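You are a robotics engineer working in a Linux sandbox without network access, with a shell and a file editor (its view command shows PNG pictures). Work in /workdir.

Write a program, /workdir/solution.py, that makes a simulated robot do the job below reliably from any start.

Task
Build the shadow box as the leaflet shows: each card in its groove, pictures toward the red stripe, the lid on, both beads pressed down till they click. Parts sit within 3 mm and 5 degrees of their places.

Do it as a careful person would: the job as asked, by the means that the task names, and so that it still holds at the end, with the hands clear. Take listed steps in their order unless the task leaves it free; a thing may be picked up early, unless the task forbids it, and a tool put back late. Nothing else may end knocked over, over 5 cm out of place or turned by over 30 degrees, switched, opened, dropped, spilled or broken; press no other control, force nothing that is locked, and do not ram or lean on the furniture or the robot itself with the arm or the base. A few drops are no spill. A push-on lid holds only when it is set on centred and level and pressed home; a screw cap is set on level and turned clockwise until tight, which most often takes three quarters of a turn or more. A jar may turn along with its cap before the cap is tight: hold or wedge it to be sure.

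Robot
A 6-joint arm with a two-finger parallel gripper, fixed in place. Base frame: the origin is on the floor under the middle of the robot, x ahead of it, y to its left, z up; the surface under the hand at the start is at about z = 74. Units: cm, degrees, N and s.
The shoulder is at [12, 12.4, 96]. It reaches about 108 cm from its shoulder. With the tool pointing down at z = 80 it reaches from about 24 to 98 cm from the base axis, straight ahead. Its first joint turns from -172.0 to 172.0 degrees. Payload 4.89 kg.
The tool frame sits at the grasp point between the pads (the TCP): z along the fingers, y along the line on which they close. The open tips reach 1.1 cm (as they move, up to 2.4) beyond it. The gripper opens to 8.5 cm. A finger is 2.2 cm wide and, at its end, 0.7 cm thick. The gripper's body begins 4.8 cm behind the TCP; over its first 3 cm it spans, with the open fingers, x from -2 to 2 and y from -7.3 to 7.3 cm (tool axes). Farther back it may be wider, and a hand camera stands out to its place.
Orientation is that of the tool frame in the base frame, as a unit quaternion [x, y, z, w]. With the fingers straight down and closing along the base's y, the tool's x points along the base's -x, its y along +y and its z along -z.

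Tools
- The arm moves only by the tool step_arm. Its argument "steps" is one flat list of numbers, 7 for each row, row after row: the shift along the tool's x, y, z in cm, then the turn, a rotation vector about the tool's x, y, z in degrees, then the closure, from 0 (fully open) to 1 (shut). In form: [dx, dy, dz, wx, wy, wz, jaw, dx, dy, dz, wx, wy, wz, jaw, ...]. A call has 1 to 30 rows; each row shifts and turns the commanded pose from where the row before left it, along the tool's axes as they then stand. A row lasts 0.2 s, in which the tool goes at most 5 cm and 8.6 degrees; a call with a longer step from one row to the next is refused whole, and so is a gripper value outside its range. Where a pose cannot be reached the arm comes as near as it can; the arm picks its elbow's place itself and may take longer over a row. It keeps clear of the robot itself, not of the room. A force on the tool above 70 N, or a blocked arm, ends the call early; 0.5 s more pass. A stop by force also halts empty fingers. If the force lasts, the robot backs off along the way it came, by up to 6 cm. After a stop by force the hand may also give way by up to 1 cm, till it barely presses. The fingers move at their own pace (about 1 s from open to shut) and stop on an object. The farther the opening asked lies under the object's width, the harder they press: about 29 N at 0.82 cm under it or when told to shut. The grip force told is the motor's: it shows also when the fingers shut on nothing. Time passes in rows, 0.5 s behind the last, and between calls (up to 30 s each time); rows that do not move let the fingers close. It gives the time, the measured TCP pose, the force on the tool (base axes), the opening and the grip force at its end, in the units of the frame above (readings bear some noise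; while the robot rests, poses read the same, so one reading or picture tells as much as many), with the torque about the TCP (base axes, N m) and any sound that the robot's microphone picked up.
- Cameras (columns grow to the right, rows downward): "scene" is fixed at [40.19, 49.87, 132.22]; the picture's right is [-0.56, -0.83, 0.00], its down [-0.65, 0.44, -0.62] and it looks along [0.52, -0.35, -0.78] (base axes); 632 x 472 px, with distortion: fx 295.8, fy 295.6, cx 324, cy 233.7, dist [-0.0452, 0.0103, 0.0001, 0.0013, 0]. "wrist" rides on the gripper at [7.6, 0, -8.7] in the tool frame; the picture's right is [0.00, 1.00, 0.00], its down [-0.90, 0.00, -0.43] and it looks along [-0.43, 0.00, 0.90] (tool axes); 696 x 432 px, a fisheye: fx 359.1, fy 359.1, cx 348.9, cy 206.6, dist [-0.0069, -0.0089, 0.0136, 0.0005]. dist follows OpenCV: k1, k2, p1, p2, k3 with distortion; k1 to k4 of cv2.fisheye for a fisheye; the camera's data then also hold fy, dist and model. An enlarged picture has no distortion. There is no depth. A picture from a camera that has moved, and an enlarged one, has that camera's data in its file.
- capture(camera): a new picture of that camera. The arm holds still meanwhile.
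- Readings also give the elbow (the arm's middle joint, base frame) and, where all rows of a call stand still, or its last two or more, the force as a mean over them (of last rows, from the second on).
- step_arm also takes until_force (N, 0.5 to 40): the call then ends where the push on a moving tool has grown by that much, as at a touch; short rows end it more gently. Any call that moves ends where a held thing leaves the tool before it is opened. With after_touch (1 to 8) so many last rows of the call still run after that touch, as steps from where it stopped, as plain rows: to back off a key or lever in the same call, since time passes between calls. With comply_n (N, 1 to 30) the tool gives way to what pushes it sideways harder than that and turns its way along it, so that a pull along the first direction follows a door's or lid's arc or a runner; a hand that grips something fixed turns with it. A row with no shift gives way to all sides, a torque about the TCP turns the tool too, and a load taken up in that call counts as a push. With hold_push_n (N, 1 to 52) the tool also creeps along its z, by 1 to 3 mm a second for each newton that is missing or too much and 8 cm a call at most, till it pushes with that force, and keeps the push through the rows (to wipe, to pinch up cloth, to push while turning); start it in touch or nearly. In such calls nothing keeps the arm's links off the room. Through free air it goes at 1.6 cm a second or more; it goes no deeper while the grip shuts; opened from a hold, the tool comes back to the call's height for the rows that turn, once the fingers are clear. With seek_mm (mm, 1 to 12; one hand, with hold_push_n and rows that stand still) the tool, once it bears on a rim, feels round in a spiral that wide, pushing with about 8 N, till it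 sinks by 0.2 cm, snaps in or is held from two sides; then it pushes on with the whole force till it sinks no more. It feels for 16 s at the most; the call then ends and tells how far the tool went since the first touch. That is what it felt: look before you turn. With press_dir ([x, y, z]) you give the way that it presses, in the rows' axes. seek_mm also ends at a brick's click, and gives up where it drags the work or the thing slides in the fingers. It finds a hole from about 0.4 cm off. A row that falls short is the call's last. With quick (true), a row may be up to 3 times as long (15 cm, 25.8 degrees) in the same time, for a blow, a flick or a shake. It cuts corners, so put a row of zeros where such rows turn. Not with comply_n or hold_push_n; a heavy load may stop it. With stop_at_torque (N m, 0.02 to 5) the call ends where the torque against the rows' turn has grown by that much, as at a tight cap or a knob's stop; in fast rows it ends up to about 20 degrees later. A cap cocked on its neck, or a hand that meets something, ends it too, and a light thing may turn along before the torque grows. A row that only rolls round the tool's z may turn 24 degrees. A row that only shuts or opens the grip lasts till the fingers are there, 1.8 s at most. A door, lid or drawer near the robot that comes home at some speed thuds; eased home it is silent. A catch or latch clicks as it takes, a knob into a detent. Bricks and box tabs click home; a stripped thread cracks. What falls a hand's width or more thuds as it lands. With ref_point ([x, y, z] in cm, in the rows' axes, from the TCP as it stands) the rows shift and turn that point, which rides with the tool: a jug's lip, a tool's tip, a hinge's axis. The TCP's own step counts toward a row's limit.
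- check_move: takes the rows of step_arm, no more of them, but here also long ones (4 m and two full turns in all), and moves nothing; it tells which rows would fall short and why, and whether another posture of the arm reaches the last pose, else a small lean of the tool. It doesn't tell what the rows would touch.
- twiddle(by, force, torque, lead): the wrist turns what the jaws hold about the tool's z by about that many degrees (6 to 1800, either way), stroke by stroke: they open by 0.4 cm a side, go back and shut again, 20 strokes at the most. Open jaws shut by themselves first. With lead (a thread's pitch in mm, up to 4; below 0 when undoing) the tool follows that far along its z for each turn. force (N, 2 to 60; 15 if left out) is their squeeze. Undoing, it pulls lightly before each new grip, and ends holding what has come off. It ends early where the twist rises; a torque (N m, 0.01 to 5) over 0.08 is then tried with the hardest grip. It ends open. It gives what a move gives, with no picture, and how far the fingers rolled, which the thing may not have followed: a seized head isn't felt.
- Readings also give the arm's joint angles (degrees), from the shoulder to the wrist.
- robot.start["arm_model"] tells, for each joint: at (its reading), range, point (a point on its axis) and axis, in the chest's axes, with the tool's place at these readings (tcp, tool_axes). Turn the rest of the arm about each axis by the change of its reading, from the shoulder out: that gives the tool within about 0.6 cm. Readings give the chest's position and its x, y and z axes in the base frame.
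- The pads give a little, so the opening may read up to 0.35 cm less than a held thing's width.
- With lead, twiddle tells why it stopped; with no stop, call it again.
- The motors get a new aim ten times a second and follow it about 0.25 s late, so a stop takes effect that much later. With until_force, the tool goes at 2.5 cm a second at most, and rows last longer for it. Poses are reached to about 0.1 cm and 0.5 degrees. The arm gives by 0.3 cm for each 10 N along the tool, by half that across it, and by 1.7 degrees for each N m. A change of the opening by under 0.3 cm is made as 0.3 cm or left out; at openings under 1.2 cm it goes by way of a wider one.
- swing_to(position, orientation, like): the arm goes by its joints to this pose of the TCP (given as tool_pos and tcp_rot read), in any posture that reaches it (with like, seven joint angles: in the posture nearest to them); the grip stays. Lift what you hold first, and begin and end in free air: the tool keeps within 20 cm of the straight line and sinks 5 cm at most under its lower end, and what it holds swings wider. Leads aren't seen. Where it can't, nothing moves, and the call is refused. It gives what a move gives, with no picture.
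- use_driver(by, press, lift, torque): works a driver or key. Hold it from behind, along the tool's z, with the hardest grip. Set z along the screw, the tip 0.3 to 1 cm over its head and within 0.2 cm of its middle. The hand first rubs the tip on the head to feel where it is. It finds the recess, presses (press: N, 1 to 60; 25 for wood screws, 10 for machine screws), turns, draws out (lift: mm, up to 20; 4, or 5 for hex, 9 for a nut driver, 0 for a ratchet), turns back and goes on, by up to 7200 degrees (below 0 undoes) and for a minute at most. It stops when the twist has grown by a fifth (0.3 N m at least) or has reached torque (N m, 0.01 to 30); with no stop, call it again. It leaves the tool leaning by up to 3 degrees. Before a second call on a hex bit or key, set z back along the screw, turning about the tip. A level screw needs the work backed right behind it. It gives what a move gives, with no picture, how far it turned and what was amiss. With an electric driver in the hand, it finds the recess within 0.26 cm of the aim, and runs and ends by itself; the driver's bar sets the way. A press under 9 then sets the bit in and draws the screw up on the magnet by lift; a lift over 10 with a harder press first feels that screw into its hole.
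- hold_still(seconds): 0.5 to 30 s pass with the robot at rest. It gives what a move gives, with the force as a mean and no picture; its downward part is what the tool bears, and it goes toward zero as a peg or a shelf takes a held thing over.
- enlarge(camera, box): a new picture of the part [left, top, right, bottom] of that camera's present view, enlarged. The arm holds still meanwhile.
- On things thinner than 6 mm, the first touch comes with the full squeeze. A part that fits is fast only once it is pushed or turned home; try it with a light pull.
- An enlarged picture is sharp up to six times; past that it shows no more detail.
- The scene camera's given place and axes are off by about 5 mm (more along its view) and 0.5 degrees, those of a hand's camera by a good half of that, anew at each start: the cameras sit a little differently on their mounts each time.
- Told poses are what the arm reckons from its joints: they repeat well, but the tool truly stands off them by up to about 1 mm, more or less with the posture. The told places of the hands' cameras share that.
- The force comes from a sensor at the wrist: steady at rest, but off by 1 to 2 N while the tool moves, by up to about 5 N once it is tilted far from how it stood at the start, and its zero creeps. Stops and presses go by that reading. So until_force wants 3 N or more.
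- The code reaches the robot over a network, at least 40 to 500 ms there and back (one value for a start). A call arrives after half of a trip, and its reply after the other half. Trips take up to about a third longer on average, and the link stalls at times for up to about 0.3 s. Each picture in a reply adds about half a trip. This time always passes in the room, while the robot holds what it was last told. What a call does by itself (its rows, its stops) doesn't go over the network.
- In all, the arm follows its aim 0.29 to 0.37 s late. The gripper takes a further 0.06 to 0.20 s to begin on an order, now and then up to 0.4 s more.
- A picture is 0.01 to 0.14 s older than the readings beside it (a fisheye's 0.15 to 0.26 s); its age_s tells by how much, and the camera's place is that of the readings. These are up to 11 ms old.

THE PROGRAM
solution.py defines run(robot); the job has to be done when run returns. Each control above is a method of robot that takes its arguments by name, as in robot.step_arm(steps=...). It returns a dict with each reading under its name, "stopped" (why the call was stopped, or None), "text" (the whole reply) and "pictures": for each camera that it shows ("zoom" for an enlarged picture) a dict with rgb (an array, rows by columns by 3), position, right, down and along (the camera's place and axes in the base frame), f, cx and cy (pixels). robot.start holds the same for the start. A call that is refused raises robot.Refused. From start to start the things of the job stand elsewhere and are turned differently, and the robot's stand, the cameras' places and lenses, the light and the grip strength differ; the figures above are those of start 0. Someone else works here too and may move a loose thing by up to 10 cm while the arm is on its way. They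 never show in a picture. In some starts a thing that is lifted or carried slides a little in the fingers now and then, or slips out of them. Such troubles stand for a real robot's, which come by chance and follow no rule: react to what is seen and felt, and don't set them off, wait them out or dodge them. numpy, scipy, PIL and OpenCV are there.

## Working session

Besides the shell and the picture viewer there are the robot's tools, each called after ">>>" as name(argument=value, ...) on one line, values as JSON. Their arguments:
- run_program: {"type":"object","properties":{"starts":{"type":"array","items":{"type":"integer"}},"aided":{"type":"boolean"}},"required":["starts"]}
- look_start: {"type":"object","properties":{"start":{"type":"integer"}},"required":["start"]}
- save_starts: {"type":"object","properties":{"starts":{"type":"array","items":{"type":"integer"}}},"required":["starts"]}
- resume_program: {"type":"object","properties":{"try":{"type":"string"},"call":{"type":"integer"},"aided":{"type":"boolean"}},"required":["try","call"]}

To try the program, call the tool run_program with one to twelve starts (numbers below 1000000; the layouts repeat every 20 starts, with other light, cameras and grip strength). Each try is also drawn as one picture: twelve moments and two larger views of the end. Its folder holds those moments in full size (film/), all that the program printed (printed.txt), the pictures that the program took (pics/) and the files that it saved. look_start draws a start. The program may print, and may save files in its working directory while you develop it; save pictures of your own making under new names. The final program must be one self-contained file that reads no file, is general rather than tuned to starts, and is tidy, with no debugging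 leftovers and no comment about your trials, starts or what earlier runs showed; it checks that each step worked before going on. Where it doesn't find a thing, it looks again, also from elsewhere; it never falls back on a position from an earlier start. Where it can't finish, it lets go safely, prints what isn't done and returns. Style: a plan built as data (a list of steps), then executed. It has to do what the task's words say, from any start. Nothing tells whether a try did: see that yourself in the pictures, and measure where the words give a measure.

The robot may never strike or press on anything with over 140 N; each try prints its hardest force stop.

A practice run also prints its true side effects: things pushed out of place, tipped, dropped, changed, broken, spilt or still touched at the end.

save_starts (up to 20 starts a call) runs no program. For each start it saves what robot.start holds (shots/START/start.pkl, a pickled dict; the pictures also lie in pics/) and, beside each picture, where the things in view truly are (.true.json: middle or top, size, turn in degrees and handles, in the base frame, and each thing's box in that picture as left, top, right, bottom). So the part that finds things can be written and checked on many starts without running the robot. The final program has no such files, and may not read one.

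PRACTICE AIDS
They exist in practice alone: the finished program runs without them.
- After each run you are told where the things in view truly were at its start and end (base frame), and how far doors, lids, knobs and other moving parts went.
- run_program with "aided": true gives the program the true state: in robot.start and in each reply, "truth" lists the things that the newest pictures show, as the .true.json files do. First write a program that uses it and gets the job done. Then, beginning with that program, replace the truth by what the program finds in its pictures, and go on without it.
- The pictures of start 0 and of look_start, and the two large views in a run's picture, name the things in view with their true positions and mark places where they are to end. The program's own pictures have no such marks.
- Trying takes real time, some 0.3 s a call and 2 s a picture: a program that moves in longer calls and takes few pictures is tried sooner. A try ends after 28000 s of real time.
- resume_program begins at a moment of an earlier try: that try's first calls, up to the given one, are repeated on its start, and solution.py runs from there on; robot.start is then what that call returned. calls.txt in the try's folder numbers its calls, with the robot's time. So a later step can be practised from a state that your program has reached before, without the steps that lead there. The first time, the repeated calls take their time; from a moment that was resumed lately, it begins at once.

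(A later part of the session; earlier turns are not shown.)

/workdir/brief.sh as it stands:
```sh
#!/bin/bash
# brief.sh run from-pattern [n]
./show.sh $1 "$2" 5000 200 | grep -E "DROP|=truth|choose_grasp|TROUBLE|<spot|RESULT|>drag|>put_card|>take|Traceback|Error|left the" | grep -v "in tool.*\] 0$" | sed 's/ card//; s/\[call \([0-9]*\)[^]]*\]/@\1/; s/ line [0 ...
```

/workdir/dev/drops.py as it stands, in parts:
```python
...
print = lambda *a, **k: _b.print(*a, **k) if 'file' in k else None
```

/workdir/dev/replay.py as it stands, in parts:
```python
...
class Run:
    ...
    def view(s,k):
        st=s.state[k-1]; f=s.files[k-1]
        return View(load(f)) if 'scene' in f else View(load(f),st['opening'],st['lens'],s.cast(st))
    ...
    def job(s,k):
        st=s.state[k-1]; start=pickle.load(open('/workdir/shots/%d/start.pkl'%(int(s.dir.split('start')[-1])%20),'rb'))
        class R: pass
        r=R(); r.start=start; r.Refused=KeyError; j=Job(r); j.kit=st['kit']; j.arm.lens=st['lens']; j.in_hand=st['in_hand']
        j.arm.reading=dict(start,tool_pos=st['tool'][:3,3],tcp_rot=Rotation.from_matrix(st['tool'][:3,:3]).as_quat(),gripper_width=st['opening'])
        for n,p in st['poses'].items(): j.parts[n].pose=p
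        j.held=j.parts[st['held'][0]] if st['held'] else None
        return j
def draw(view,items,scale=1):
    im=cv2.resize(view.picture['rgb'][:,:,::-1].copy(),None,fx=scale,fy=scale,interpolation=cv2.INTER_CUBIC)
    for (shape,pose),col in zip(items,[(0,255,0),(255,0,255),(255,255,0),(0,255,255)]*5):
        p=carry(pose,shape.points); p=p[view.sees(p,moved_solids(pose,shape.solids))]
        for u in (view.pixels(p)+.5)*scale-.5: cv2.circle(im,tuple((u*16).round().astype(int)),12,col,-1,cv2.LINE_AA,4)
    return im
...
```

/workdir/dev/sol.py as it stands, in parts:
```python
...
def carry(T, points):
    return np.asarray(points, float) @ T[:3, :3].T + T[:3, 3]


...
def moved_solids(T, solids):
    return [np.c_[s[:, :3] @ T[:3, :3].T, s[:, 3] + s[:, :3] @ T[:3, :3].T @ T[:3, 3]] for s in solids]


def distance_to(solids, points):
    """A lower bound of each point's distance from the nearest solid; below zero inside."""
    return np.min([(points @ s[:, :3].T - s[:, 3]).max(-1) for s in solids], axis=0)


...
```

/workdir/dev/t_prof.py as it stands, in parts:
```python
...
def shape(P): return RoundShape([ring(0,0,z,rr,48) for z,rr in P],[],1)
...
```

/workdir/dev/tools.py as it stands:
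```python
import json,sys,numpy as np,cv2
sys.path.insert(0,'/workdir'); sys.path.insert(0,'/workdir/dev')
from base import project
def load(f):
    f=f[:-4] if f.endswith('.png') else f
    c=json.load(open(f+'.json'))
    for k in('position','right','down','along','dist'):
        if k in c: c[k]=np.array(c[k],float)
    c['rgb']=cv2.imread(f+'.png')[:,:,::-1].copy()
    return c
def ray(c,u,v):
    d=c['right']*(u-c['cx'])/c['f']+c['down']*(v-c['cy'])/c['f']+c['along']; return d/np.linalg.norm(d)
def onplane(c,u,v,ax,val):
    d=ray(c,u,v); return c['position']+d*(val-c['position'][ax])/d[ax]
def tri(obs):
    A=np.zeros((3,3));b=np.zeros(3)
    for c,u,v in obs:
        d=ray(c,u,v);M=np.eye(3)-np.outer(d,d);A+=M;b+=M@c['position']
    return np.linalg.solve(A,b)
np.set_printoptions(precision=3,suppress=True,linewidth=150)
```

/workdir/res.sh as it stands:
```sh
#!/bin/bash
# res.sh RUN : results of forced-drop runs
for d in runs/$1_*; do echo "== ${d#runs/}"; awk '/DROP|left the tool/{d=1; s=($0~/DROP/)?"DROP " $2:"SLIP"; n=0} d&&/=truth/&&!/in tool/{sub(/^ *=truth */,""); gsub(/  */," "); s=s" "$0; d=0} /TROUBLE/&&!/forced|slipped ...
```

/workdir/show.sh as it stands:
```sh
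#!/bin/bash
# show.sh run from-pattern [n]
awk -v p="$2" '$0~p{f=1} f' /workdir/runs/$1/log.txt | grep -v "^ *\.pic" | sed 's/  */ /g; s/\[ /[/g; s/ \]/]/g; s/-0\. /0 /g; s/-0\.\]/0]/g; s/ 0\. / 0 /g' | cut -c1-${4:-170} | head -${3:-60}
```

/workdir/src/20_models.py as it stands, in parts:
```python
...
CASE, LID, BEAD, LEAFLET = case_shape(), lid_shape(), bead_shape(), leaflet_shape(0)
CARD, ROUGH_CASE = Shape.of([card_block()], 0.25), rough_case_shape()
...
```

```bash
cd /workdir && cat src/60_job.py
```

```text
# ---------------------------------------------------------------- the job

SEARCH_PLACES = [(3, -26), (3, 24), (0, 0), (-18, 22), (-18, -22), (8, 46), (3, -46), (20, 0)]
FINGER_GAP = 0.8
CARD_OPENING, LID_OPENING = CARD_THICKNESS + 2 * FINGER_GAP, LID_THICKNESS + 2 * FINGER_GAP
KNOB_OPENING, BEAD_OPENING = 4.5, 3.2
SIDES, LEANS = (0, 90, 180, 270), (0, 25, -25, 45, -45)
BITES = [(0, 1.9), (0, 1.2), (20, 1.5), (35, 1.3), (20, 0.9), (35, 0.85), (50, 1.0), (35, 0.55), (50, 0.6), (65, 0.7)]
FREE_SPOTS = [(3, 34, 0), (-3, 32, 0), (-1, -31, 0), (7, -31, 0), (3, -36, 0)]


def edge_grasp(edge, goals, flip, lean, tilt=0.0, depth=1.9):
    """The fingers on the faces of a flat thing, `depth` inside one of its edges.

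    The hand leans in the thing's plane by `lean`. To get under a thing that lies, it turns about the edge by `tilt`.
    """
    hand = shift(-depth) @ spin("y", 90) @ pointing_down(90 + flip, lean) @ shift(z=-TIP)
    pose = edge @ spin("y", -tilt) @ shift(z=np.sign(tilt) * FINGER_GAP) @ hand
    return Grasp(pose, shift(*(depth + 1.5) * edge[:3, 0]) @ pose, edge @ hand, goals)


def turn_of(pose):
    """How many quarter turns a card is from standing upright; 3 if it doesn't stand on an edge."""
    return 3 if np.abs(pose[2, :2]).max() < 0.98 else 1 - int(round(pose[2, 0]))


def in_order(ranked):
    """The things of a list of (rank, thing), the lowest rank first."""
    return [thing for _, thing in sorted(ranked, key=lambda entry: entry[0])]


def straight_grasp(pose, goals):
    return Grasp(pose, pose @ shift(z=-3.5), pose, goals)


class Job(Bench):
    """The steps of the plan. Each returns whether its part is now in place, and is called until it is."""

    def slot(self, stand):
        return self.kit @ shift(*stand) @ UPRIGHT

    def seat(self, groove):
        return self.case.pose @ shift((2.5 - groove) * GROOVE_PITCH, 0, CASE_FLOOR) @ UPRIGHT

    def survey(self, case):
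        """Finds the kit, tells the cards in the stands apart, and notes where lid and beads are."""
        for part in self.parts.values():
            part.pose = None
        self.find_kit()
        cards = [self.parts[name] for name in CARD_LINES]
        for x, y in SEARCH_PLACES[:2]:
            views = self.look_round(carry(self.kit, (x, y, 0)))
            self.fit_board(views)
            for stand in (stand for stand in STANDS if stand[1] * y > 0):
                pose, support = self.fit_standing_card(views, self.slot(stand))
                if support > 0.3:
                    fits = [(*self.way_round(card, views, pose, last=pose), card) for card in cards]
                    pose, _, card = max(fits, key=score_of)
                    card.pose, card.sure = pose, True
                    cards.remove(card)
            self.note_beads(views)
            if self.parts["lid"].pose is None:
                self.spot_lid(self.parts["lid"], views, None)
        return True

    # ---- finding the parts

    def search(self, part, spot):
        """Looks for a part that isn't known to be anywhere: round its last place first, then all over the table."""
        last, part.pose = part.pose, None
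        places = carry(self.kit, [(x, y, 0) for x, y in SEARCH_PLACES])
        if last is not None:
            places = [last[:3, 3], *sorted(places, key=lambda place: norm(place - last[:3, 3]))]
        for place in places:
            views = self.look_round(place)
            self.fit_board(views)
            self.note_beads(views)
            if len(views) > 1 and spot(part, views, last):
                return
        raise Trouble("it is nowhere to be seen")

    def fit_standing_card(self, views, guess):
        return search_pose(views, CARD, guess, [0.1, 0.3, 0.15, 0.3, 0.7, 0.3], 0.2, self.things())

    def way_round(self, card, views, pose, support=1.0, last=None):
        """Which way round the card would lie at this pose, and how sure it is that this is the card."""
        cover, poses, looks = self.things(card), [pose @ flip for flip in FLIPS], (CARD_LOOKS[card.name], BACK_LOOK)
        score = [mark_score(views, card.name, T, cover) + 0.6 * look_score(views, T, CARD_HALF, looks, cover)
                 + (0 if last is None else 0.01 * np.trace(last[:3, :3].T @ T[:3, :3])) for T in poses]
        return poses[np.argmax(score)], max(score) * support

    def spot_card(self, card, views, last):
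        """Seeks the card at its last place, in the free stands and grooves, and then wherever else it may rest."""
        def free(poses):
            return [pose for pose in poses if pose is not None and views[0].sees(pose[None, :3, 3])[0]
                    and np.median(distance_to(self.loose(self.case), card.points(pose))) > 1]

        def judged(fits, least):
            fits = [self.way_round(card, views, pose, support, last) for pose, support, *_ in fits if support > 0.45]
            return [fit for fit in fits if fit[1] > least]

        found = judged([self.fit_standing_card(views, pose) for pose in free([last, *map(self.slot, STANDS)])], 0.3)
        found += judged([(pose, 0.8) for pose in free(map(self.seat, range(6)))], 0.56)
        if all(certainty < 0.65 for _, certainty in found):
            found += judged(self.find_flat(views, CARD, CARD_HALF, (CARD_LOOKS[card.name], BACK_LOOK), 0.6), 0.33)
        if found:
            card.pose, card.sure = max(found, key=score_of)[0], True
        return card.sure

    def spot_lid(self, lid, views, last):
        fits = self.find_flat(views, LID, CASE_HALF, (LID_LOOK, LID_LOOK), KNOB_TOP)
        pose, certainty = max(((pose, support * alike) for pose, support, alike in fits), key=score_of, default=(0, 0))
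        if certainty > 0.5:
            ways = pose, pose @ shift(z=LID_THICKNESS) @ spin("x", 180)
            lid.pose = max(ways, key=lambda way: sum(knob_vote(view, way, self.things()) for view in views))
            lid.sure = True
        return lid.sure

    def find_flat(self, views, shape, half, looks, gap):
        """Fits of a flat thing within this gap of something that bears it; the leaflet's pictures have none."""
        bearers = self.ground() + self.things(self.parts["leaflet"])
        return [fit for fit in find_plates(views, shape, half, looks, self.ground(), self.things())
                if distance_to(bearers, carry(fit[0], shape.points)).min() < gap]

    def loose_beads_in(self, view):
        """The rough places of the beads in a view, but for those already fitted and those printed on the leaflet."""
        shams = [part for part in self.beads if part.done] + [self.parts["leaflet"]]
        cover = [solid for part in shams for solid in moved_solids(part.pose, part.shape.solids)]
        bearers = self.ground() + self.things(*shams, *self.beads) + moved_solids(self.case.pose, FILLED_CASE)
        return [place for place in spot_beads(view, bearers) if view.sees(place[None], cover)[0]]

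    def note_beads(self, views):
        """Takes the places that two views agree on for those of the beads that are still to be fitted."""
        seen, places = [place for view in views for place in self.loose_beads_in(view)], []
        for place in seen:
            alike = [other for other in seen if norm(other - place) < 1.3]
            if len(alike) > 1 and all(norm(other - place) > 1.5 for other in places):
                places.append(np.mean(alike, axis=0))
        for bead, place in zip([bead for bead in self.beads if not bead.done], places):
            bead.pose, bead.sure = shift(*place), False

    def spot_bead(self, bead, views=None, last=None):
        """Looks closely at the place of a bead, to tell how it lies."""
        if bead.pose is None:
            return False
        rough, bead.pose, sights = bead.pose[:3, 3], None, []
        for view in self.look_from(CLOSE_SIDES, 3, rough + BEAD.points, 28, in_sight=0.7, margin=4):
            places = self.loose_beads_in(view)
            sights += [(view, min(places, key=lambda place: norm(place - rough)))] if places else []
        if len(sights) < 2:
            return False
        views, places = zip(*sights)
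        pose, support = fit_bead(views, crossing([view.eye for view in views], places), self.loose())
        if support > 0.45 and all(norm((pose - other.pose)[:3, 3]) > 1.5 for other in self.beads if other.done):
            bead.pose, bead.sure = shift(*pose[:3, 3]) if tilt_of(pose) < 20 else pose, True
        return bead.sure

    # ---- the cards

    def take_card(self, card, grasp):
        def look_again(view):
            spread = [0.1, 0.15, 0.2, 0.7, 0.7, 0.3]
            return fit_pose([view], CARD, card.pose, spread, (16, 10, 6, 3, 2), self.things(card))

        self.take(card, CARD_OPENING, grasp, (0.1, 1.5), look_again)
        self.draw_clear(card)

    def draw_clear(self, card):
        """Draws the held card sideways out of another card's window, or from under it, where it has to."""
        others = self.loose(card, self.case, *self.beads)
        ahead = card.points(self.held_pose()) + np.arange(0, 10, 0.25)[:, None, None] * (0, 0, 1)
        for length, heading in product((0, 1, 2, 3.5, 5, 7), range(0, 360, 30)):
            step = carry(spin("z", heading), (length, 0, 0))
            path = line(self.arm.pose, shift(*step) @ self.arm.pose, 0.5)
            if distance_to(others, ahead + step).min() > 0.4 and self.room(path, self.arm.opening).min() > 0:
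                if length:
                    self.arm.follow(path, until_force=4)
                return

    def insert_card(self, card, groove):
        def measure():
            pose = sight_held_card(self.track_case(), self.held_pose())
            self.in_hand = inv(self.arm.pose) @ pose

        if not card.sure:
            self.search(card, self.spot_card)
        if near(card.pose, self.seat(groove), 0.3, 4):
            return self.check_card(card, groove, self.look_from(CLOSE_SIDES, 2, self.case.points(), 29))
        top = edge_of(CARD_HALF, 0)
        grasps = [edge_grasp(top, [self.seat(groove)], flip, lean) for lean in (14, 22, 30) for flip in (0, 180)]
        choice = turn_of(card.pose) == 0 and self.choose_grasp(card, CARD_OPENING, 0.7, grasps)
        if not choice:
            return self.stand_card(card)
        self.take_card(card, choice[0])
        self.fit_in(lambda: self.seat(groove), measure, CASE_TOP - CASE_FLOOR, 0.2)
        self.let_go(0.7)
        return self.check_card(card, groove, [self.arm.look(self.case.points())])

    def check_card(self, card, groove, views):
        """Whether the views show the card all the way down in its groove."""
        self.fit_case(views, 0.4)
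        pose, support = fit_pose(views, CARD, self.seat(groove), [0.1] * 6, (7, 5, 3, 2), self.things(card))
        seated = support > 0.3 and near(pose, self.seat(groove), 0.3, 4)
        card.pose, card.sure = self.seat(groove) if seated else pose, support > 0.3
        return seated

    def card_rests(self, card):
        """The poses in which the card can stand in the free stands, the most upright and the handiest first."""
        turns = [(0, 0), (90, 2.5), (90, -2.5), (270, 2.5), (270, -2.5), (180, 0)]
        rests = [self.kit @ shift(x, y + aside, CARD_HALF[turn % 180 // 90]) @ spin("z", facing) @ spin("y", -90)
                 @ spin("z", turn) for (x, y), facing, (turn, aside) in product(STANDS, (0, 180), turns)]
        rests = [rest for rest in rests if distance_to(self.loose(card), card.points(rest)).min() > 1]
        return sorted(rests, key=lambda T: (turn_of(T), norm(carry(T, (20, 0, 0))) + norm((T - card.pose)[:3, 3]) / 2))

    def card_grasps(self, card):
        """The grasps by which the card can be stood up better than it is, or at least otherwise; the surest first."""
        rests = np.array([rest for rest in self.card_rests(card) if not near(rest, card.pose, 6, 10)])
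        turns, present, ranked = np.array([turn_of(rest) for rest in rests]), turn_of(card.pose), []
        for side, flip, lean, along in product(SIDES, (0, 180), LEANS, (0, 2, -2, 4, -4)):
            edge = edge_of(CARD_HALF, side) @ shift(y=along)
            from_above = (rests @ edge_grasp(edge, None, flip, lean).hold)[:, 2, 2] < -0.6
            turn = turns[from_above].min(initial=4)
            goals = list(rests[from_above & (turns == turn)])
            for (rank, (tilt, depth)), sign in product(enumerate(BITES), (1, -1)):
                if turn <= present and (present == 3 if tilt else sign > 0):
                    grasp = edge_grasp(edge, goals, flip, lean, sign * tilt, depth)
                    ranked.append((rank + 1.5 * turn + 9 * (turn == present) + abs(lean) / 30 + abs(along) / 4, grasp))
        return in_order(ranked)

    def stand_card(self, card):
        """Takes a card by whichever edge the fingers get round, and stands it in a stand."""
        views = self.look_from(CLOSE_SIDES, 3, card.points(), 30, in_sight=0.5, margin=3)
        self.fit_board(views)
        pose, support = fit_plate(views, CARD, CARD_HALF, card.pose, self.ground(), self.things(card))
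        card.pose, certainty = self.way_round(card, views, pose, support, card.pose)
        if support < 0.35 or certainty < 0.15:
            raise Trouble("it isn't where it was")
        choice = self.choose_grasp(card, CARD_OPENING, CARD_OPENING, self.card_grasps(card))
        if not choice:
            raise Trouble("there is no way to take it")
        self.take_card(card, choice[0])
        self.put_card_in_stand(card, [choice[1]] + self.card_rests(card))
        return False

    def put_card_in_stand(self, card, rests):
        """Stands the held card in the first of these poses that the hand gets to."""
        rests = [rest for rest in rests if (rest @ inv(self.in_hand))[2, 2] < -0.6
                 and self.room(rest @ inv(self.in_hand), CARD_OPENING)[0] > 0]
        rest = rests[self.go([shift(z=STAND_HEIGHT + HOVER) @ rest @ inv(self.in_hand) for rest in rests])]
        on_board, jaws = inv(self.kit) @ rest, ring(*rest[:2, 3], self.kit[2, 3], 8)[:, 0]
        self.fit_in(lambda: self.kit @ on_board, lambda: self.fit_board([self.arm.look(jaws)]), STAND_HEIGHT, 0.15)
        self.let_go(CARD_OPENING)
        card.pose, card.sure = self.kit @ on_board, False

    # ---- the lid

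    def sight_lid(self, lid, view):
        return search_pose([view], LID, lid.pose, [0.2, 0.2, 0.2, 1, 1, 1], 0.2, self.ground() + self.things(lid))

    def put_lid_on(self, lid):
        def measure():
            view = arm.look(lid.points(self.held_pose()))
            self.note_held(*search_pose([view], LID, self.held_pose(), [0.1, 0.1, 0.4, 1.5, 1.5, 1.5], 0.15))

        if not lid.sure:
            self.search(lid, self.spot_lid)
        arm, homes = self.arm, [self.case.pose @ shift(z=CASE_TOP) @ spin("z", turn) for turn in (0, 180)]
        if any(near(lid.pose, home, 0.25, 2) for home in homes):
            return True
        grasps = [straight_grasp(shift(z=1.0) @ pointing_down(heading, lean) @ shift(z=-TIP - abs(lean) / 60), homes)
                  for lean in (0, -15, 15, -30, 30) for heading in (90, 270, 0, 180, 45, 135, 225, 315)]
        choice = self.choose_grasp(lid, KNOB_OPENING, 3.2, grasps)
        if not choice:
            return self.turn_lid_up(lid)
        self.take(lid, KNOB_OPENING, choice[0], (1.2, 2.6), lambda view: self.sight_lid(lid, view))
        on_case, depth = inv(self.case.pose) @ choice[1], PEG_TOP - CASE_TOP
        over = shift(z=depth + HOVER) @ choice[1] @ inv(self.in_hand)
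        self.go(sorted([over @ shift(y=side * 15) for side in (1, -1)], key=lambda T: norm((T - arm.pose)[:3, 3])))
        self.track_case()
        self.fit_in(lambda: self.case.pose @ on_case, measure, depth, 0.15)
        self.let_go(3.2)
        lid.pose, support = self.sight_lid(lid, arm.look(lid.points()))
        lid.sure = support > 0.3
        return lid.sure and near(lid.pose, self.case.pose @ on_case, 0.25, 2)

    def lid_rests(self, lid, side):
        """Poses of the lid on the free spots, knob up and with this side raised; the handiest first."""
        edge, ranked = edge_of(CASE_HALF, side), []
        half = norm(edge[:3, 3])
        for slope, spot, heading in product((25, 40), FREE_SPOTS, range(0, 360, 45)):
            raised = self.kit @ shift(*spot) @ spin("z", heading) @ shift(-half) @ spin("y", -slope) @ shift(2 * half)
            if distance_to(self.things(lid), lid.points(raised @ inv(edge))).min() > 0.5:
                ranked.append((slope + abs(norm(carry(raised, (25, 0, 0))[:2]) - 55), raised @ inv(edge)))
        return in_order(ranked)

    def turn_lid_up(self, lid):
        """Takes the lid by an edge and lays it down so that its knob can be taken."""
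        rests, grasps = {side: self.lid_rests(lid, side) for side in SIDES}, []
        for (tilt, depth), lean, along, side, flip, sign in product(BITES, LEANS, (0, 3, -3), SIDES, (0, 180), (1, -1)):
            edge = edge_of(CASE_HALF, side) @ shift(0, along, LID_THICKNESS / 2)
            grasps.append(edge_grasp(edge, rests[side], flip, lean, sign * tilt, depth))
        choice = self.choose_grasp(lid, LID_OPENING, LID_OPENING, grasps)
        if not choice:
            raise Trouble("there is no way to take it")
        self.take(lid, LID_OPENING, choice[0], (0.3, 2), lambda view: self.sight_lid(lid, view))
        self.set_down(choice[1], LID_OPENING)
        lid.sure = False
        return False

    # ---- the beads

    def take_bead(self, bead, grasp):
        self.take(bead, BEAD_OPENING, grasp, (1.4, 2.6), lambda view: sight_bead(view, bead.pose, [2]), margin=4)

    def press_bead_on(self, bead, side):
        arm = self.arm
        if not bead.sure and not self.spot_bead(bead):
            self.search(bead, self.spot_bead)

        def home():
            return self.case.pose @ shift(0, side * PEG_Y, CASE_TOP + LID_THICKNESS + BEAD_RADIUS)

        def measure():
            self.track_case()
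            self.note_held(*sight_bead(arm.look(bead.points(self.held_pose()), margin=4), self.held_pose(), [0, 1]))

        arm.clicked = False
        if tilt_of(bead.pose) < 25 and norm((bead.pose - home())[:3, 3]) < 0.7:
            return self.push_bead_home(bead, home())
        grasps = []
        for depth, lean, heading in product((0.7, 0.1), (0, 12, -12, 24, -24), range(0, 360, 15)):
            pose = pointing_down(heading, lean) @ shift(z=depth - abs(lean) / 70 - TIP)
            homes = [home() @ spin("z", turn - heading) for turn in (180, 90 * side, -90 * side)]
            grasps.append(straight_grasp(pose, homes))
        choice = tilt_of(bead.pose) < 25 and self.choose_grasp(bead, BEAD_OPENING, 2.8, grasps)
        if not choice:
            return self.turn_bead_up(bead)
        self.take_bead(bead, choice[0])
        turn = inv(home()) @ choice[1]
        self.fit_in(lambda: home() @ turn, measure, PEG_TOP - CASE_TOP - LID_THICKNESS, 0.13)
        self.let_go(2.8)
        return self.check_bead(bead, home()) and self.push_bead_home(bead, home())

    def check_bead(self, bead, home):
        bead.pose, support = sight_bead(self.arm.look(bead.points(home), margin=4), home, [0, 1])
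        bead.sure = support > 0.3 and norm((bead.pose - home)[:3, 3]) < 0.7
        return bead.sure

    def push_bead_home(self, bead, home):
        """Presses a bead that sits on its peg down with the shut fingertips."""
        arm = self.arm
        arm.open_to(0)
        self.go([home @ shift(z=BEAD_RADIUS + 2.5 + TIP) @ pointing_down(heading) for heading in (180, 90, 270)])
        arm.lower(3, 0.12, 4)
        seated = arm.press_till_click() and abs((carry(arm.pose, (0, 0, TIP)) - home[:3, 3])[2] - BEAD_RADIUS) < 0.5
        arm.rise(3)
        arm.open_to(BEAD_OPENING)
        return self.check_bead(bead, home) and seated

    def turn_bead_up(self, bead):
        """Sets a bead down on a free spot: upright if one grasp can do that, else on its side."""
        def on_spot(rest, spot):
            return shift(*spot[:2], spot[2] - bead.points(rest)[:, 2].min()) @ rest

        toward = np.degrees(np.arctan2(bead.pose[1, 2], bead.pose[0, 2]))
        level = inv(bead.pose) @ shift(*bead.pose[:3, 3])
        spots = sorted(carry(self.kit, FREE_SPOTS), key=lambda spot: abs(norm(spot[:2]) - 60))
        spots = [spot for spot in spots if distance_to(self.things(bead), spot + (0, 0, 1)) > 4][:2]
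        leans, ranked = (0, 15, -15, 30, -30, 40, -40), []
        for turn, lean, after in product(range(0, 360, 15), leans, leans):
            if turn % 180 == 0 or after == 0:
                hand = level @ pointing_down(toward + turn, lean)
                rests = [pointing_down(heading, after) @ inv(hand) for heading in range(0, 360, 45)]
                goals, left = [on_spot(rest, spot) for spot in spots for rest in rests], tilt_of(rests[0])
                rank = max(left, 20) if left < 32 else 50 + abs(left - 90) + (turn % 90 > 0) * 10
                rank += 0.1 * (abs(lean) + abs(after))
                for aside, depth in product((0, 0.3, -0.3, 0.6, -0.6), (0.4, 0, -0.15, -0.3, -0.45)):
                    grasp = straight_grasp(hand @ shift(aside, 0, depth - TIP), goals)
                    ranked.append((rank + 9 * abs(aside) - 150 * depth, grasp))
        choice = self.choose_grasp(bead, BEAD_OPENING, BEAD_OPENING, in_order(ranked))
        if not choice:
            raise Trouble("there is no way to take it")
        self.take_bead(bead, choice[0])
        self.set_down(choice[1], BEAD_OPENING)
        bead.sure = False
        return False

    # ---- running the plan

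    def free_hand(self):
        """After a trouble: puts down what is still held, or notes where it was lost."""
        arm, part = self.arm, self.held
        if not part:
            return
        arm.open_to(0)
        try:
            if arm.opening < 0.1:
                arm.rise(3, force=8)
            elif part.shape is CARD:
                self.put_card_in_stand(part, self.card_rests(part))
            else:
                self.set_down(part.pose, arm.opening + 0.8)
        finally:
            if self.held and arm.opening > 0.1:
                arm.lower(30, 0.5, 4)
                self.let_go(arm.opening + 0.8)
            elif self.held:
                part.pose, self.held = self.held_pose(), None

    def withdraw(self):
        """Puts down whatever is held and takes the hand clear of the work."""
        with suppress(*self.troubles):
            self.free_hand()
        with suppress(*self.troubles):
            self.arm.rise(max(self.kit[2, 3] + 28 - self.arm.pose[2, 3], 0))
            self.arm.open_to(FULL_OPENING)

    def carry_out(self, action, name, *details):
        """Works at one step of the plan. Returns whether it is done."""
        part = self.parts[name]
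        for self.attempt in range(ATTEMPTS):
            try:
                self.free_hand()
                part.done = getattr(self, action)(part, *details)
            except self.troubles as trouble:
                print(f"{name}: {trouble}")
                part.sure = False
            if part.done:
                return True
        return False


def run(robot):
    job = Job(robot)
    left = list(dropwhile(lambda step: job.carry_out(*step), PLAN))
    job.withdraw()
    for action, name, *_ in left:
        print(f"not done: {action.replace('_', ' ')} ({name})")
    if not left:
        print("The shadow box is built.")
```

```bash
cd /workdir && ./res.sh 025; ls runs/025_start7; ./brief.sh 025_start7 purple 60
```

```text
== 025_start1
DROP yellow yellow sunse [ 7.19 29.12 4.48] -90.00 66 -> True 
DROP purple purple hill [ 11.77 -18.7 5.08] -90.00 0 -> True 
DROP red red town car [ 7.56 20.57 2.58] -90.00 90 -> False ; there is no way to take it; there is no way to take it; there is no way to take it; there is no way to take it; there is no way to take it; there is no way to take it; 
== 025_start11
DROP yellow yellow sunse [11.67 29.42 5.04] -90.00 0 -> True 
DROP purple purple hill [2.95 0.13 6.64] -90.00 0 -> True 
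DROP red red town car [ 2.65 20.13 5.04] -90.00 0 -> True 
DROP green green tree c [ 2.67 -18.17 5.04] -90.00 0 -> True 
DROP blue green tree c [-0.9 0.14 6.64] -91.00 0 -> True 
DROP cream cream arch c [ -6.29 -18.56 5.04] -90.00 0 -> True 
== 025_start13
DROP yellow yellow sunse [6.54 8.09 5.05] -134.00 3 -> True 
DROP purple purple hill [ 6.17 -6.5 8.05] -132.00 4 -> True 
DROP red red town car [ 2.96 21.15 5.05] -135.00 0 -> True 
DROP green green tree c [ -3.21 -18.82 5.25] -45.00 90 -> True 
DROP blue blue river c [-6.08 18.12 5.05] -135.00 0 -> True 
DROP cream cream arch c [-4.53 -0.03 6.65] -135.00 0 -> True 
== 025_start19
DROP yellow yellow sunse [ 7.02 12.21 5.02] -90.00 8 -> True 
DROP purple purple hill [ 3.02 -0.04 6.62] -90.00 0 -> True 
DROP red red town car [-2.6 24.38 5.22] -178.00 90 -> True ; it isn't where it was
DROP green green tree c [ 2.61 -18.26 5.02] -90.00 0 -> True 
DROP blue blue river c [-2.75 -0.06 6.63] -90.00 0 -> True 
DROP cream cream arch c [ -0.59 -18.57 2.53] -90.00 90 -> True 
== 025_start2
DROP yellow yellow sunse [ 6.75 10.55 5.11] -90.00 6 -> True ; the hand was stopped on its way; the hand was stopped on its way; the hand was stopped on its way; it isn't where it was
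DROP purple purple hill [11.45 -6.81 1.51] -93.00 90 -> True 
DROP red red town car [-2.05 15.22 3.71] -77.00 75 -> False ; the hand can't get there; the hand can't get there; the hand can't get there; the hand can't get there; the hand can't get there; the hand can't get there; the hand can
== 025_start7
DROP yellow yellow sunse [11.45 28.92 5.06] -90.00 0 -> True 
SLIP shadow box l [22.38 14.89 12.96] -105.00 3 -> True 
DROP red red town car [ 0.76 1.09 13.26] -89.00 45 -> True 
DROP green green tree c [ 2.49 -18.82 5.06] -90.00 0 -> True 
DROP blue blue river c [ 1.64 20.6 1.36] -6.00 104 -> True 
DROP cream cream arch c [-4.78 0.06 6.66] -89.00 0 -> True ; it is caught
calls.txt
film
film.png
log.txt
pics
printed.txt
solution.py
state.pkl
<choose_grasp (G[5.43 0.58 0.]z[-0.97 -0.24 0]x[-0.24 0.97 0], <[2.89 0.07 6.6] r[0.1 -90. 0.1]>)
>take purple hill @96
DROP purple hill 11 13 <[2.98 0.15 19.8] r[-0.4 -90. 0.3]>
!!TROUBLE forced drop @110
=truth purple hill [6.73 -8.47 5.06] -90.00 4
<spot_card False None 64s
<spot_card False None 66s
<spot_card False None 65s
<spot_card False None 57s
<spot_card True <[22.63 -16.04 4.26] r[-4.2 97.9 7.5]> 65s
<choose_grasp (G[2.3 -6.88 -1.31]z[0.71 0.58 0.41]x[0.71 -0.58 -0.41], <[11.5 -15.5 6.4] r[-69.3 69.3 -69.3]>) 6s
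>take purple hill @182
>put_card_in_stand purple hill @193
#194 the wrist leant on something, up to 5 N;stopped in row 29: the held thing left the tool; the commanded pose is now the measured one [0.6 0 1.5] w
!!TROUBLE it slipped out of the fingers @194
=truth shadow box l [27.91 13.99 12.86] -107.00 2
<spot_card True <[16.54 1.96 4.48] r[17.1 118.3 -10.]> 37s
<choose_grasp (G[-1.7 -6.2 0.]z[0.71 0.71 0]x[0.71 -0.71 0.], <[11.5 -15.5 6.4] r[-69.3 69.3 -69.3]>) 3s
>take purple hill @218
>put_card_in_stand purple hill @229
#230 stopped in row 17: the held thing left the tool; the commanded pose is now the measured one [1. -0.5 0.9] w 0.00 <[11.69 -11.4 12.64] r[-54.8 87.
!!TROUBLE it slipped out of the fingers @230
=truth shadow box l [24.49 12.85 12.86] -101.00 3
=truth red end bead [14.87 34.04 1.06] 56.00 0
<spot_card True <[14.1 -0.16 4.52] r[11.8 119.5 -6.7]> 20s
<choose_grasp (G[-3.01 -6.68 0.]z[0.42 0.91 0]x[-0.91 0.42 0.], <[11.5 -15.5 6.4] r[-69.3 69.3 -69.3]>) 3s
>take purple hill @254
>put_card_in_stand purple hill @266
#267 stopped in row 16: the held thing left the tool; the commanded pose is now the measured one [0.5 -0.5 1.1] w 0.00 <[11.11 -12.78 11.88] r[-59.1 8
!!TROUBLE it slipped out of the fingers @267
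=truth shadow box l [22.38 14.89 12.96] -105.00 3
<spot_card True <[6.58 -8.57 5.03] r[0.8 -94.1 0.7]> 52s
<choose_grasp None
<choose_grasp (G[5.5 -2. 0.]z[-1. 0 0]x[0. 1. 0], <[11.5 -18. 5.] r[127.3 0 127.3]>)
>take purple hill @291
>put_card_in_stand purple hill @299
=truth purple hill [11.49 -17.91 10.36] 90.00 1 in tool [1.97 -0.01 5.5]
=truth purple hill [11.52 -17.84 5.06] 90.00 0
<spot_card True <[11.51 -17.92 5.05] r[-127.2 -0.3 -127.2]> 9s
<choose_grasp (G[5.43 0.58 0.]z[-0.97 -0.24 0]x[-0.24 0.97 0], <[2.84 0.04 6.6] r[0.1 -90. 0.1]>)
>take purple hill @325
=truth purple hill [2.86 0.09 19.86] -90.00 0 in tool [0.72 0.04 5.38]
=truth purple hill [2.76 0.09 6.66] -91.00 0
RESULT purple hill True
<choose_grasp (G[5.43 0.58 0.]z[-0.97 -0.24 0]x[-0.24 0.97 0], <[0.85 0.03 6.6] r[-0.3 -90. -0.3]>)
>take red town @352
DROP red town 16 17 <[0.87 0.09 19.89] r[-0.1 -90.1 0.]>
!!TROUBLE forced drop @366
=truth red town car [0.76 1.09 13.26] -89.00 45
=truth red end bead [17.77 39.83 -0.04] 117.00 88
=truth red end bead [-0.8 28.39 1.06] 60.00 0
<spot_card True <[0.84 1.02 13.17] r[35.6 -86.8 -35.6]> 25s
<choose_grasp (G[5.5 0 0.]z[-1. 0 0]x[0. 1. 0], <[11.5 -18. 5.] r[0. -90. 0.]>)
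>take red town @390
>put_card_in_stand red town @401
=truth red town car [11.44 -18. 10.36] -90.00 0 in tool [-0.06 -0.01 5.51]
=truth red town car [11.47 -18.04 5.06] -90.00 0
<spot_card True <[11.5 -18.08 5.03] r[0.2 -90.1 0]> 11s
<choose_grasp (G[5.43 0.58 0.]z[-0.97 -0.24 0]x[-0.24 0.97 0], <[0.84 0.02 6.6] r[-0.3 -90. -0.3]>)
>take red town @426
```

```bash
cd /workdir && cat dev/dbg.py dev/replay.py dev/hist.py dev/ed.py
```

```text
# ======== DEBUG
import time as _time, sys as _sys, pickle as _pickle
_STATE = []
np.set_printoptions(precision=2, suppress=True, linewidth=200)
_LOG = open('log.txt', 'w')
_JOB = [None]; _TRUTH = {}; _DEPTH = [0]
def _fmt(v):
    if isinstance(v, (float, np.floating)): return f'{v:.2f}'
    if isinstance(v, np.ndarray) and v.shape == (4, 4):
        T = inv(_JOB[0].kit) @ v if _JOB[0] else v
        return f'<{T[:3, 3]} r{Rotation.from_matrix(T[:3, :3]).as_rotvec(degrees=True).round(1)}>'
    if isinstance(v, Part): return str(v.name or [k for k, p in _JOB[0].parts.items() if p is v][0])
    if isinstance(v, Grasp): return f'G{v.pose[:3, 3]}z{v.pose[:3, 2]}x{v.pose[:3, 0]}'
    if isinstance(v, tuple): return '(' + ', '.join(map(_fmt, v)) + ')'
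    if isinstance(v, list): return f'[{len(v)}]' + ''.join(f' {_fmt(e[0])[:22]} {e[1]:.2f}' for e in v if isinstance(e, tuple))
    return str(v)[:150]
def log(*a):
    print('  ' * _DEPTH[0] + ' '.join(v if isinstance(v, str) else _fmt(v) for v in a), file=_LOG, flush=True)
def _shape(a):
    for v in a:
        if isinstance(v, Shape): return [k for k, g in globals().items() if g is v][0]
    return ''
def _wrap_fn(name):
    f = globals()[name]
    def g(*a, **k):
        if _QUIET[0]: return f(*a, **k)
        _QUIET[0] = True; t = _time.time()
        try: r = f(*a, **k)
        finally: _QUIET[0] = False
        guess = a[2] if name in ('fit_pose', 'search_pose') else None
        if name == 'sight_held_card': log('~' + name, step_between(a[1], r)); return r
        if name in ('sight_bead',): log('~' + name, 'd(tool)', np.r_[a[0].tool[:3, :3].T @ (r[0] - a[1])[:3, 3], a[0].tool[:3, :3].T @ a[1][:3, :3] @ step_between(a[1], r[0])[3:]], r); return r
        log('~' + name, _shape(a), r, *(('d', step_between(guess, r[0])) if guess is not None else ()), *([f'{_time.time() - t:.0f}s'] if _time.time() - t > 2 else []))
        return r
    globals()[name] = g
_QUIET = [False]
for _n in ('fit_pose', 'search_pose', 'calibrate', 'find_board', 'find_leaflet', 'fit_bead', 'sight_bead', 'sight_held_card', 'fit_plate'): _wrap_fn(_n)
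def _wrap_m(cls, name, ret=True):
    f = getattr(cls, name)
    def g(self, *a, **k):
        t = _time.time()
        if not ret or ret == 'both': log('>' + name, *[v for v in a if isinstance(v, (Part, int, str))], f'[call {_SPY[0].n} t={_SPY[0].last["t"]}]')
        _DEPTH[0] += 1
        try: r = f(self, *a, **k)
        finally: _DEPTH[0] -= 1
        if ret: log('<' + name, r, *[v.pose for v in a if isinstance(v, Part) and name.startswith('spot')], *([f'{_time.time() - t:.0f}s'] if _time.time() - t > 3 else []))
        return r
    setattr(cls, name, g)
for _n in ('insert_card', 'put_lid_on', 'press_bead_on'): _wrap_m(Job, _n, 'both')
for _n in ('stand_card', 'turn_bead_up', 'search', 'survey', 'take', 'set_down', 'drag_card', 'put_card_in_stand'):
    if hasattr(Job, _n): _wrap_m(Job, _n, False)
for _n in ('choose_grasp', 'find_flat', 'spot_bead', 'spot_card', 'spot_lid'): _wrap_m(Job, _n)
_init = Job.__init__
def _i(self, r): _init(self, r); _JOB[0] = self
Job.__init__ = _i
_ti = Trouble.__init__
def _t(self, *a): _ti(self, *a); log('!!TROUBLE', *a, f'[call {_SPY[0].n}] line {_sys._getframe(1).f_lineno}')
Trouble.__init__ = _t
_SPY = [None]
class _Spy:
    def __init__(s, r):
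        s._r = r; s.start = r.start; s.Refused = r.Refused; s.n = 0; s.seen = {}; s.k = 0; s.last = r.start; _SPY[0] = s; s.pics = 0
    def __getattr__(s, name):
        f = getattr(s._r, name)
        def g(**kw):
            r = f(**kw); s.n += 1
            if name in ('capture', 'enlarge'):
                s.k += 1; log(f'.pic{s.k}'); j = _JOB[0]
                _STATE.append(dict(kit=j.kit, lens=j.arm.lens, cast=j.arm.cast, opening=j.arm.opening, tool=j.arm.pose, in_hand=j.in_hand, held=[k for k, p in j.parts.items() if p is j.held], poses={k: p.pose for k, p in j.parts.items()}, truth=r.get('truth')))
                _pickle.dump(_STATE, open('state.pkl', 'wb'))
                for t in r.get('truth', []):
                    key = (t['name'], tuple(t['centre']), t['yaw'], t['tilt'])
                    old = s.seen.get(t['name'], []); _TRUTH[t['name']] = t
                    if not any(np.abs(np.subtract(key[1], o[1])).max() < 0.15 and abs(key[3] - o[3]) < 2 and abs(key[2] - o[2]) < 2 for o in old[-3:]):
                        s.seen[t['name']] = old + [key]
                        T = Rotation.from_quat(s.last['tcp_rot']).as_matrix().T @ (np.array(t['centre']) - s.last['tool_pos'])
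                        if s.k > 1: log('  =truth', key[0][:12], carry(inv(_JOB[0].kit), key[1]), *key[2:], *(('in tool', T) if np.linalg.norm(T) < 7.5 else ()))
            elif name != 'check_move':
                s.last = r
                extra = [l[:110] for l in r['text'].split('\n') if l.split(':')[0] not in ('t', 'tool_pos', 'tcp_rot', 'force', 'mean force', 'wrist_torque', 'gripper_width', 'finger_force', 'joint angles', 'elbow', 'chest position', 'chest axes') and not l.startswith('joints allow')]
                extra = [l[:17] + ' touch' if 'changed by as much' in l else l for l in extra]
                j = _JOB[0]
                if extra or r['stopped']:
                    j and setattr(j.arm, 'reading', r)
                    log(f'#{s.n}', ';'.join(extra), np.array(r['force']), 'w', r['gripper_width'], *([j.held_pose()] if j and j.held else []))
            return r
        return g
_run0 = run
def run(robot):
    try: globals().get("_run", _run0)(_Spy(robot))
    except Exception:
        import traceback; log(traceback.format_exc()); print('EXC')
from tools import load
from sol import *
import glob,pickle,time,json
np.set_printoptions(precision=2,suppress=True,linewidth=180)
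class Run:
    def __init__(s,name):
        s.dir=f'/workdir/runs/{name}'; s.files=[f for f in sorted(glob.glob(s.dir+'/pics/*.png'),key=lambda f:int(f.split('/')[-1].split('_')[0])) if '/000_' not in f]
        s.state=pickle.load(open(s.dir+'/state.pkl','rb'))
        if len(s.files)!=len(s.state): print('count mismatch',len(s.files),len(s.state))
    def view(s,k):
        st=s.state[k-1]; f=s.files[k-1]
        return View(load(f)) if 'scene' in f else View(load(f),st['opening'],st['lens'],s.cast(st))
    def cast(s,st):
        if 'cast' in st: return st['cast']
        if not hasattr(s,'c'):
            v=View(load(s.files[1])); w=v.sample(v.pixels(carry(s.state[3]['kit'],np.linspace(BARE_BOARD.points,BARE_BOARD.points/2,5)[1:]))); s.c=np.median(w-w[...,1:2],axis=(0,1))
        return s.c
    def job(s,k):
        st=s.state[k-1]; start=pickle.load(open('/workdir/shots/%d/start.pkl'%(int(s.dir.split('start')[-1])%20),'rb'))
        class R: pass
        r=R(); r.start=start; r.Refused=KeyError; j=Job(r); j.kit=st['kit']; j.arm.lens=st['lens']; j.in_hand=st['in_hand']
        j.arm.reading=dict(start,tool_pos=st['tool'][:3,3],tcp_rot=Rotation.from_matrix(st['tool'][:3,:3]).as_quat(),gripper_width=st['opening'])
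        for n,p in st['poses'].items(): j.parts[n].pose=p
        j.held=j.parts[st['held'][0]] if st['held'] else None
        return j
def draw(view,items,scale=1):
    im=cv2.resize(view.picture['rgb'][:,:,::-1].copy(),None,fx=scale,fy=scale,interpolation=cv2.INTER_CUBIC)
    for (shape,pose),col in zip(items,[(0,255,0),(255,0,255),(255,255,0),(0,255,255)]*5):
        p=carry(pose,shape.points); p=p[view.sees(p,moved_solids(pose,shape.solids))]
        for u in (view.pixels(p)+.5)*scale-.5: cv2.circle(im,tuple((u*16).round().astype(int)),12,col,-1,cv2.LINE_AA,4)
    return im
def at_home(j):
    j.arm.reading=dict(j.arm.robot.start,gripper_width=8.5); j.arm.offset=np.zeros(3)
def why(j):
    import collections
    def choose(part,opening,release,grasps):
        arm=j.arm; n=collections.Counter(); t=time.time(); best=-9
        rooms=np.concatenate([j.room([part.pose@g.pose for g in grasps[i:i+60]],opening,part) for i in range(0,len(grasps),60)])
        for grasp,room in zip(grasps,rooms):
            before=part.pose@grasp.before
            if room<=.03: n['room']+=1; continue
            approach=line(before,part.pose@grasp.pose,.7)
            if j.room([before]+approach,opening,part).min()<.03: n['approach']+=1; continue
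            goals=[g for g in grasp.goals if j.room(g@grasp.hold,release,part)[0]>0]
            if not goals: n['goalroom']+=1; continue
            way=j.way(arm.pose,arm.joints,before,opening)
            if not way: n['way']+=1; continue
            postures=arm.chain.follow(approach,way[1])
            if not postures: n['reach']+=1; continue
            load=part.points(inv(grasp.hold))[::4]
            for goal in goals[:6]:
                if j.way(approach[-1],postures[-1],goal@grasp.hold,release,part,load=load):
                    print('   ok',dict(n),round(room,2),(inv(j.kit)@part.pose@grasp.pose)[:3,[0,2,3]].T.round(2).tolist(),round(time.time()-t)); raise KeyError
            n['carry']+=1
        print('   none',dict(n),'best room',rooms.max().round(2),round(time.time()-t))
    j.choose_grasp=choose
import sys, pickle, numpy as np
from numpy.linalg import inv
from scipy.spatial.transform import Rotation
np.set_printoptions(precision=1, suppress=True, linewidth=200)
run, name = sys.argv[1:3]
S = pickle.load(open(f'/workdir/runs/{run}/state.pkl','rb'))
last=None; lastp=None
for k,s in enumerate(S,1):
    t=[t for t in s['truth'] or [] if t['name'].startswith(name)]
    key=[n for n in s['poses'] if n.startswith(name)][0]
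    K=inv(s['kit']); out=[]
    if t:
        t=t[0]; c=(K@[*t['centre'],1])[:3]; v=np.r_[c,t['yaw']/10,t['tilt']/10]
        if last is None or np.abs(v-last).max()>.3: out.append(f"T {c} {t['yaw']} {t['tilt']}"); last=v
    p=s['poses'][key]
    if (p is None)!=(lastp is None) or p is not None and np.abs(p-lastp).max()>.3:
        out.append('P None' if p is None else f"P {(K@p)[:3,3]} {Rotation.from_matrix((K@p)[:3,:3]).as_rotvec(degrees=True).round()}")
    lastp=p
    if out: print(k, s['held'], *out)
print(len(S))
def sub(path, old, new, count=1):
    s=open(path).read(); assert old in s, (path, old[:70]); open(path,'w').write(s.replace(old,new) if count==0 else s.replace(old,new,count))
def between(path, a, b, new):
    s=open(path).read(); i=s.index(a); j=s.index(b,i) if b else len(s); open(path,'w').write(s[:i]+new+s[j:])
H,G,M,V,A,B,J=['/workdir/src/'+n for n in('00_head.py','10_geometry.py','20_models.py','30_vision.py','50_arm.py','55_bench.py','60_job.py')]
```

```bash
cd /workdir && PYTHONPATH=dev:$PYTHONPATH python dev/hist.py 025_start7 purple; PYTHONPATH=dev:$PYTHONPATH python dev/hist.py 025_start7 leaflet 2>&1 | head; grep -n "leaflet\|shadow box l" runs/025_start7/log.txt | head -20
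```

```text
1 [] T [66.5 10.  80.1] -90.0 0
2 [] T [ 11.5 -18.5   5. ] -90.0 0
7 [] T [ 11.5 -17.9   5.1] -90.0 0
11 [] P [ 11.5 -18.    5. ] [ -0. -90.   0.]
24 [] T [ 6.7 -8.5  5.1] -90.0 4 P None
44 [] P [ 22.6 -16.    4.3] [-4. 98.  7.]
47 [] P [ 24.4 -15.8   3.9] [ -7. 119.   6.]
48 [] P None
52 [] P [16.5  2.   4.5] [ 17. 118. -10.]
56 [] P None
60 [] P [14.1 -0.2  4.5] [ 12. 120.  -7.]
64 [] P None
68 [] P [ 6.6 -8.6  5. ] [  1. -94.   1.]
72 ['purple hill card'] T [ 11.5 -17.9  10.4] 90.0 1
73 [] T [ 11.5 -17.8   5.1] 90.0 0 P None
77 [] P [ 11.5 -17.9   5.1] [-127.   -0. -127.]
78 ['purple hill card'] T [ 2.9  0.1 19.9] -90.0 0
79 [] T [2.8 0.1 6.7] -91.0 0 P [2.8 0.  6.7] [ -0. -90.  -0.]
124 [] T [1.8 0.  6.7] -89.0 0
130 [] P [ 2.  -0.1  6.6] [  0. -90.   0.]
136 [] T [2.7 0.1 6.7] -89.0 0
143
3 [] P [20.8 -0.1 -1.1] [0. 0. 5.]
143
8:  ~find_leaflet  (<[20.77 -0.12 -1.06] r[0.  0.  5.1]>, 0.83)
11:    =truth shadow box l [30.22 -0.88 12.28] -85.00 0
192:      =truth shadow box l [27.91 13.99 12.86] -107.00 2
221:      =truth shadow box l [24.49 12.85 12.86] -101.00 3
248:      =truth shadow box l [22.38 14.89 12.96] -105.00 3
501:      =truth shadow box l [21.75 15.11 12.96] -105.00 3
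```

```bash
cd /workdir && cat > dev/t1.py <<'E'
from replay import *
r=Run('025_start7')
j=r.job(44)
P=j.parts['purple hill card'].pose
print(inv(j.kit)@P)
L=r.job(43).parts['leaflet']
print(inv(j.kit)@L.pose)
ims=[]
for k in (24,25,40,41,42,43):
    v=r.view(k); ims.append(cv2.resize(draw(v,[(CARD,P),(LEAFLET,L.pose)]),(640,640)))
cv2.imwrite('/workdir/pics/a.png',np.vstack([np.hstack(ims[:3]),np.hstack(ims[3:])]))
print(np.sort(distance_to(moved_solids(L.pose,L.shape.solids),carry(P,CARD.points)))[::20])
E
PYTHONPATH=dev:$PYTHONPATH python dev/t1.py
```

```text
[[ -0.14  -0.12   0.98  22.63]
 [  0.03   0.99   0.13 -16.04]
 [ -0.99   0.04  -0.14   4.26]
 [  0.     0.     0.     1.  ]]
[[ 1.   -0.09  0.   20.61]
 [ 0.09  1.   -0.    0.26]
 [-0.    0.    1.   -1.08]
 [ 0.    0.    0.    1.  ]]
[-0.3  -0.21 -0.13 -0.03  0.09  0.24  0.7   1.1   1.18  1.26  1.35  1.43  1.6   1.73  1.83  1.92  2.01  2.09  2.24]
```

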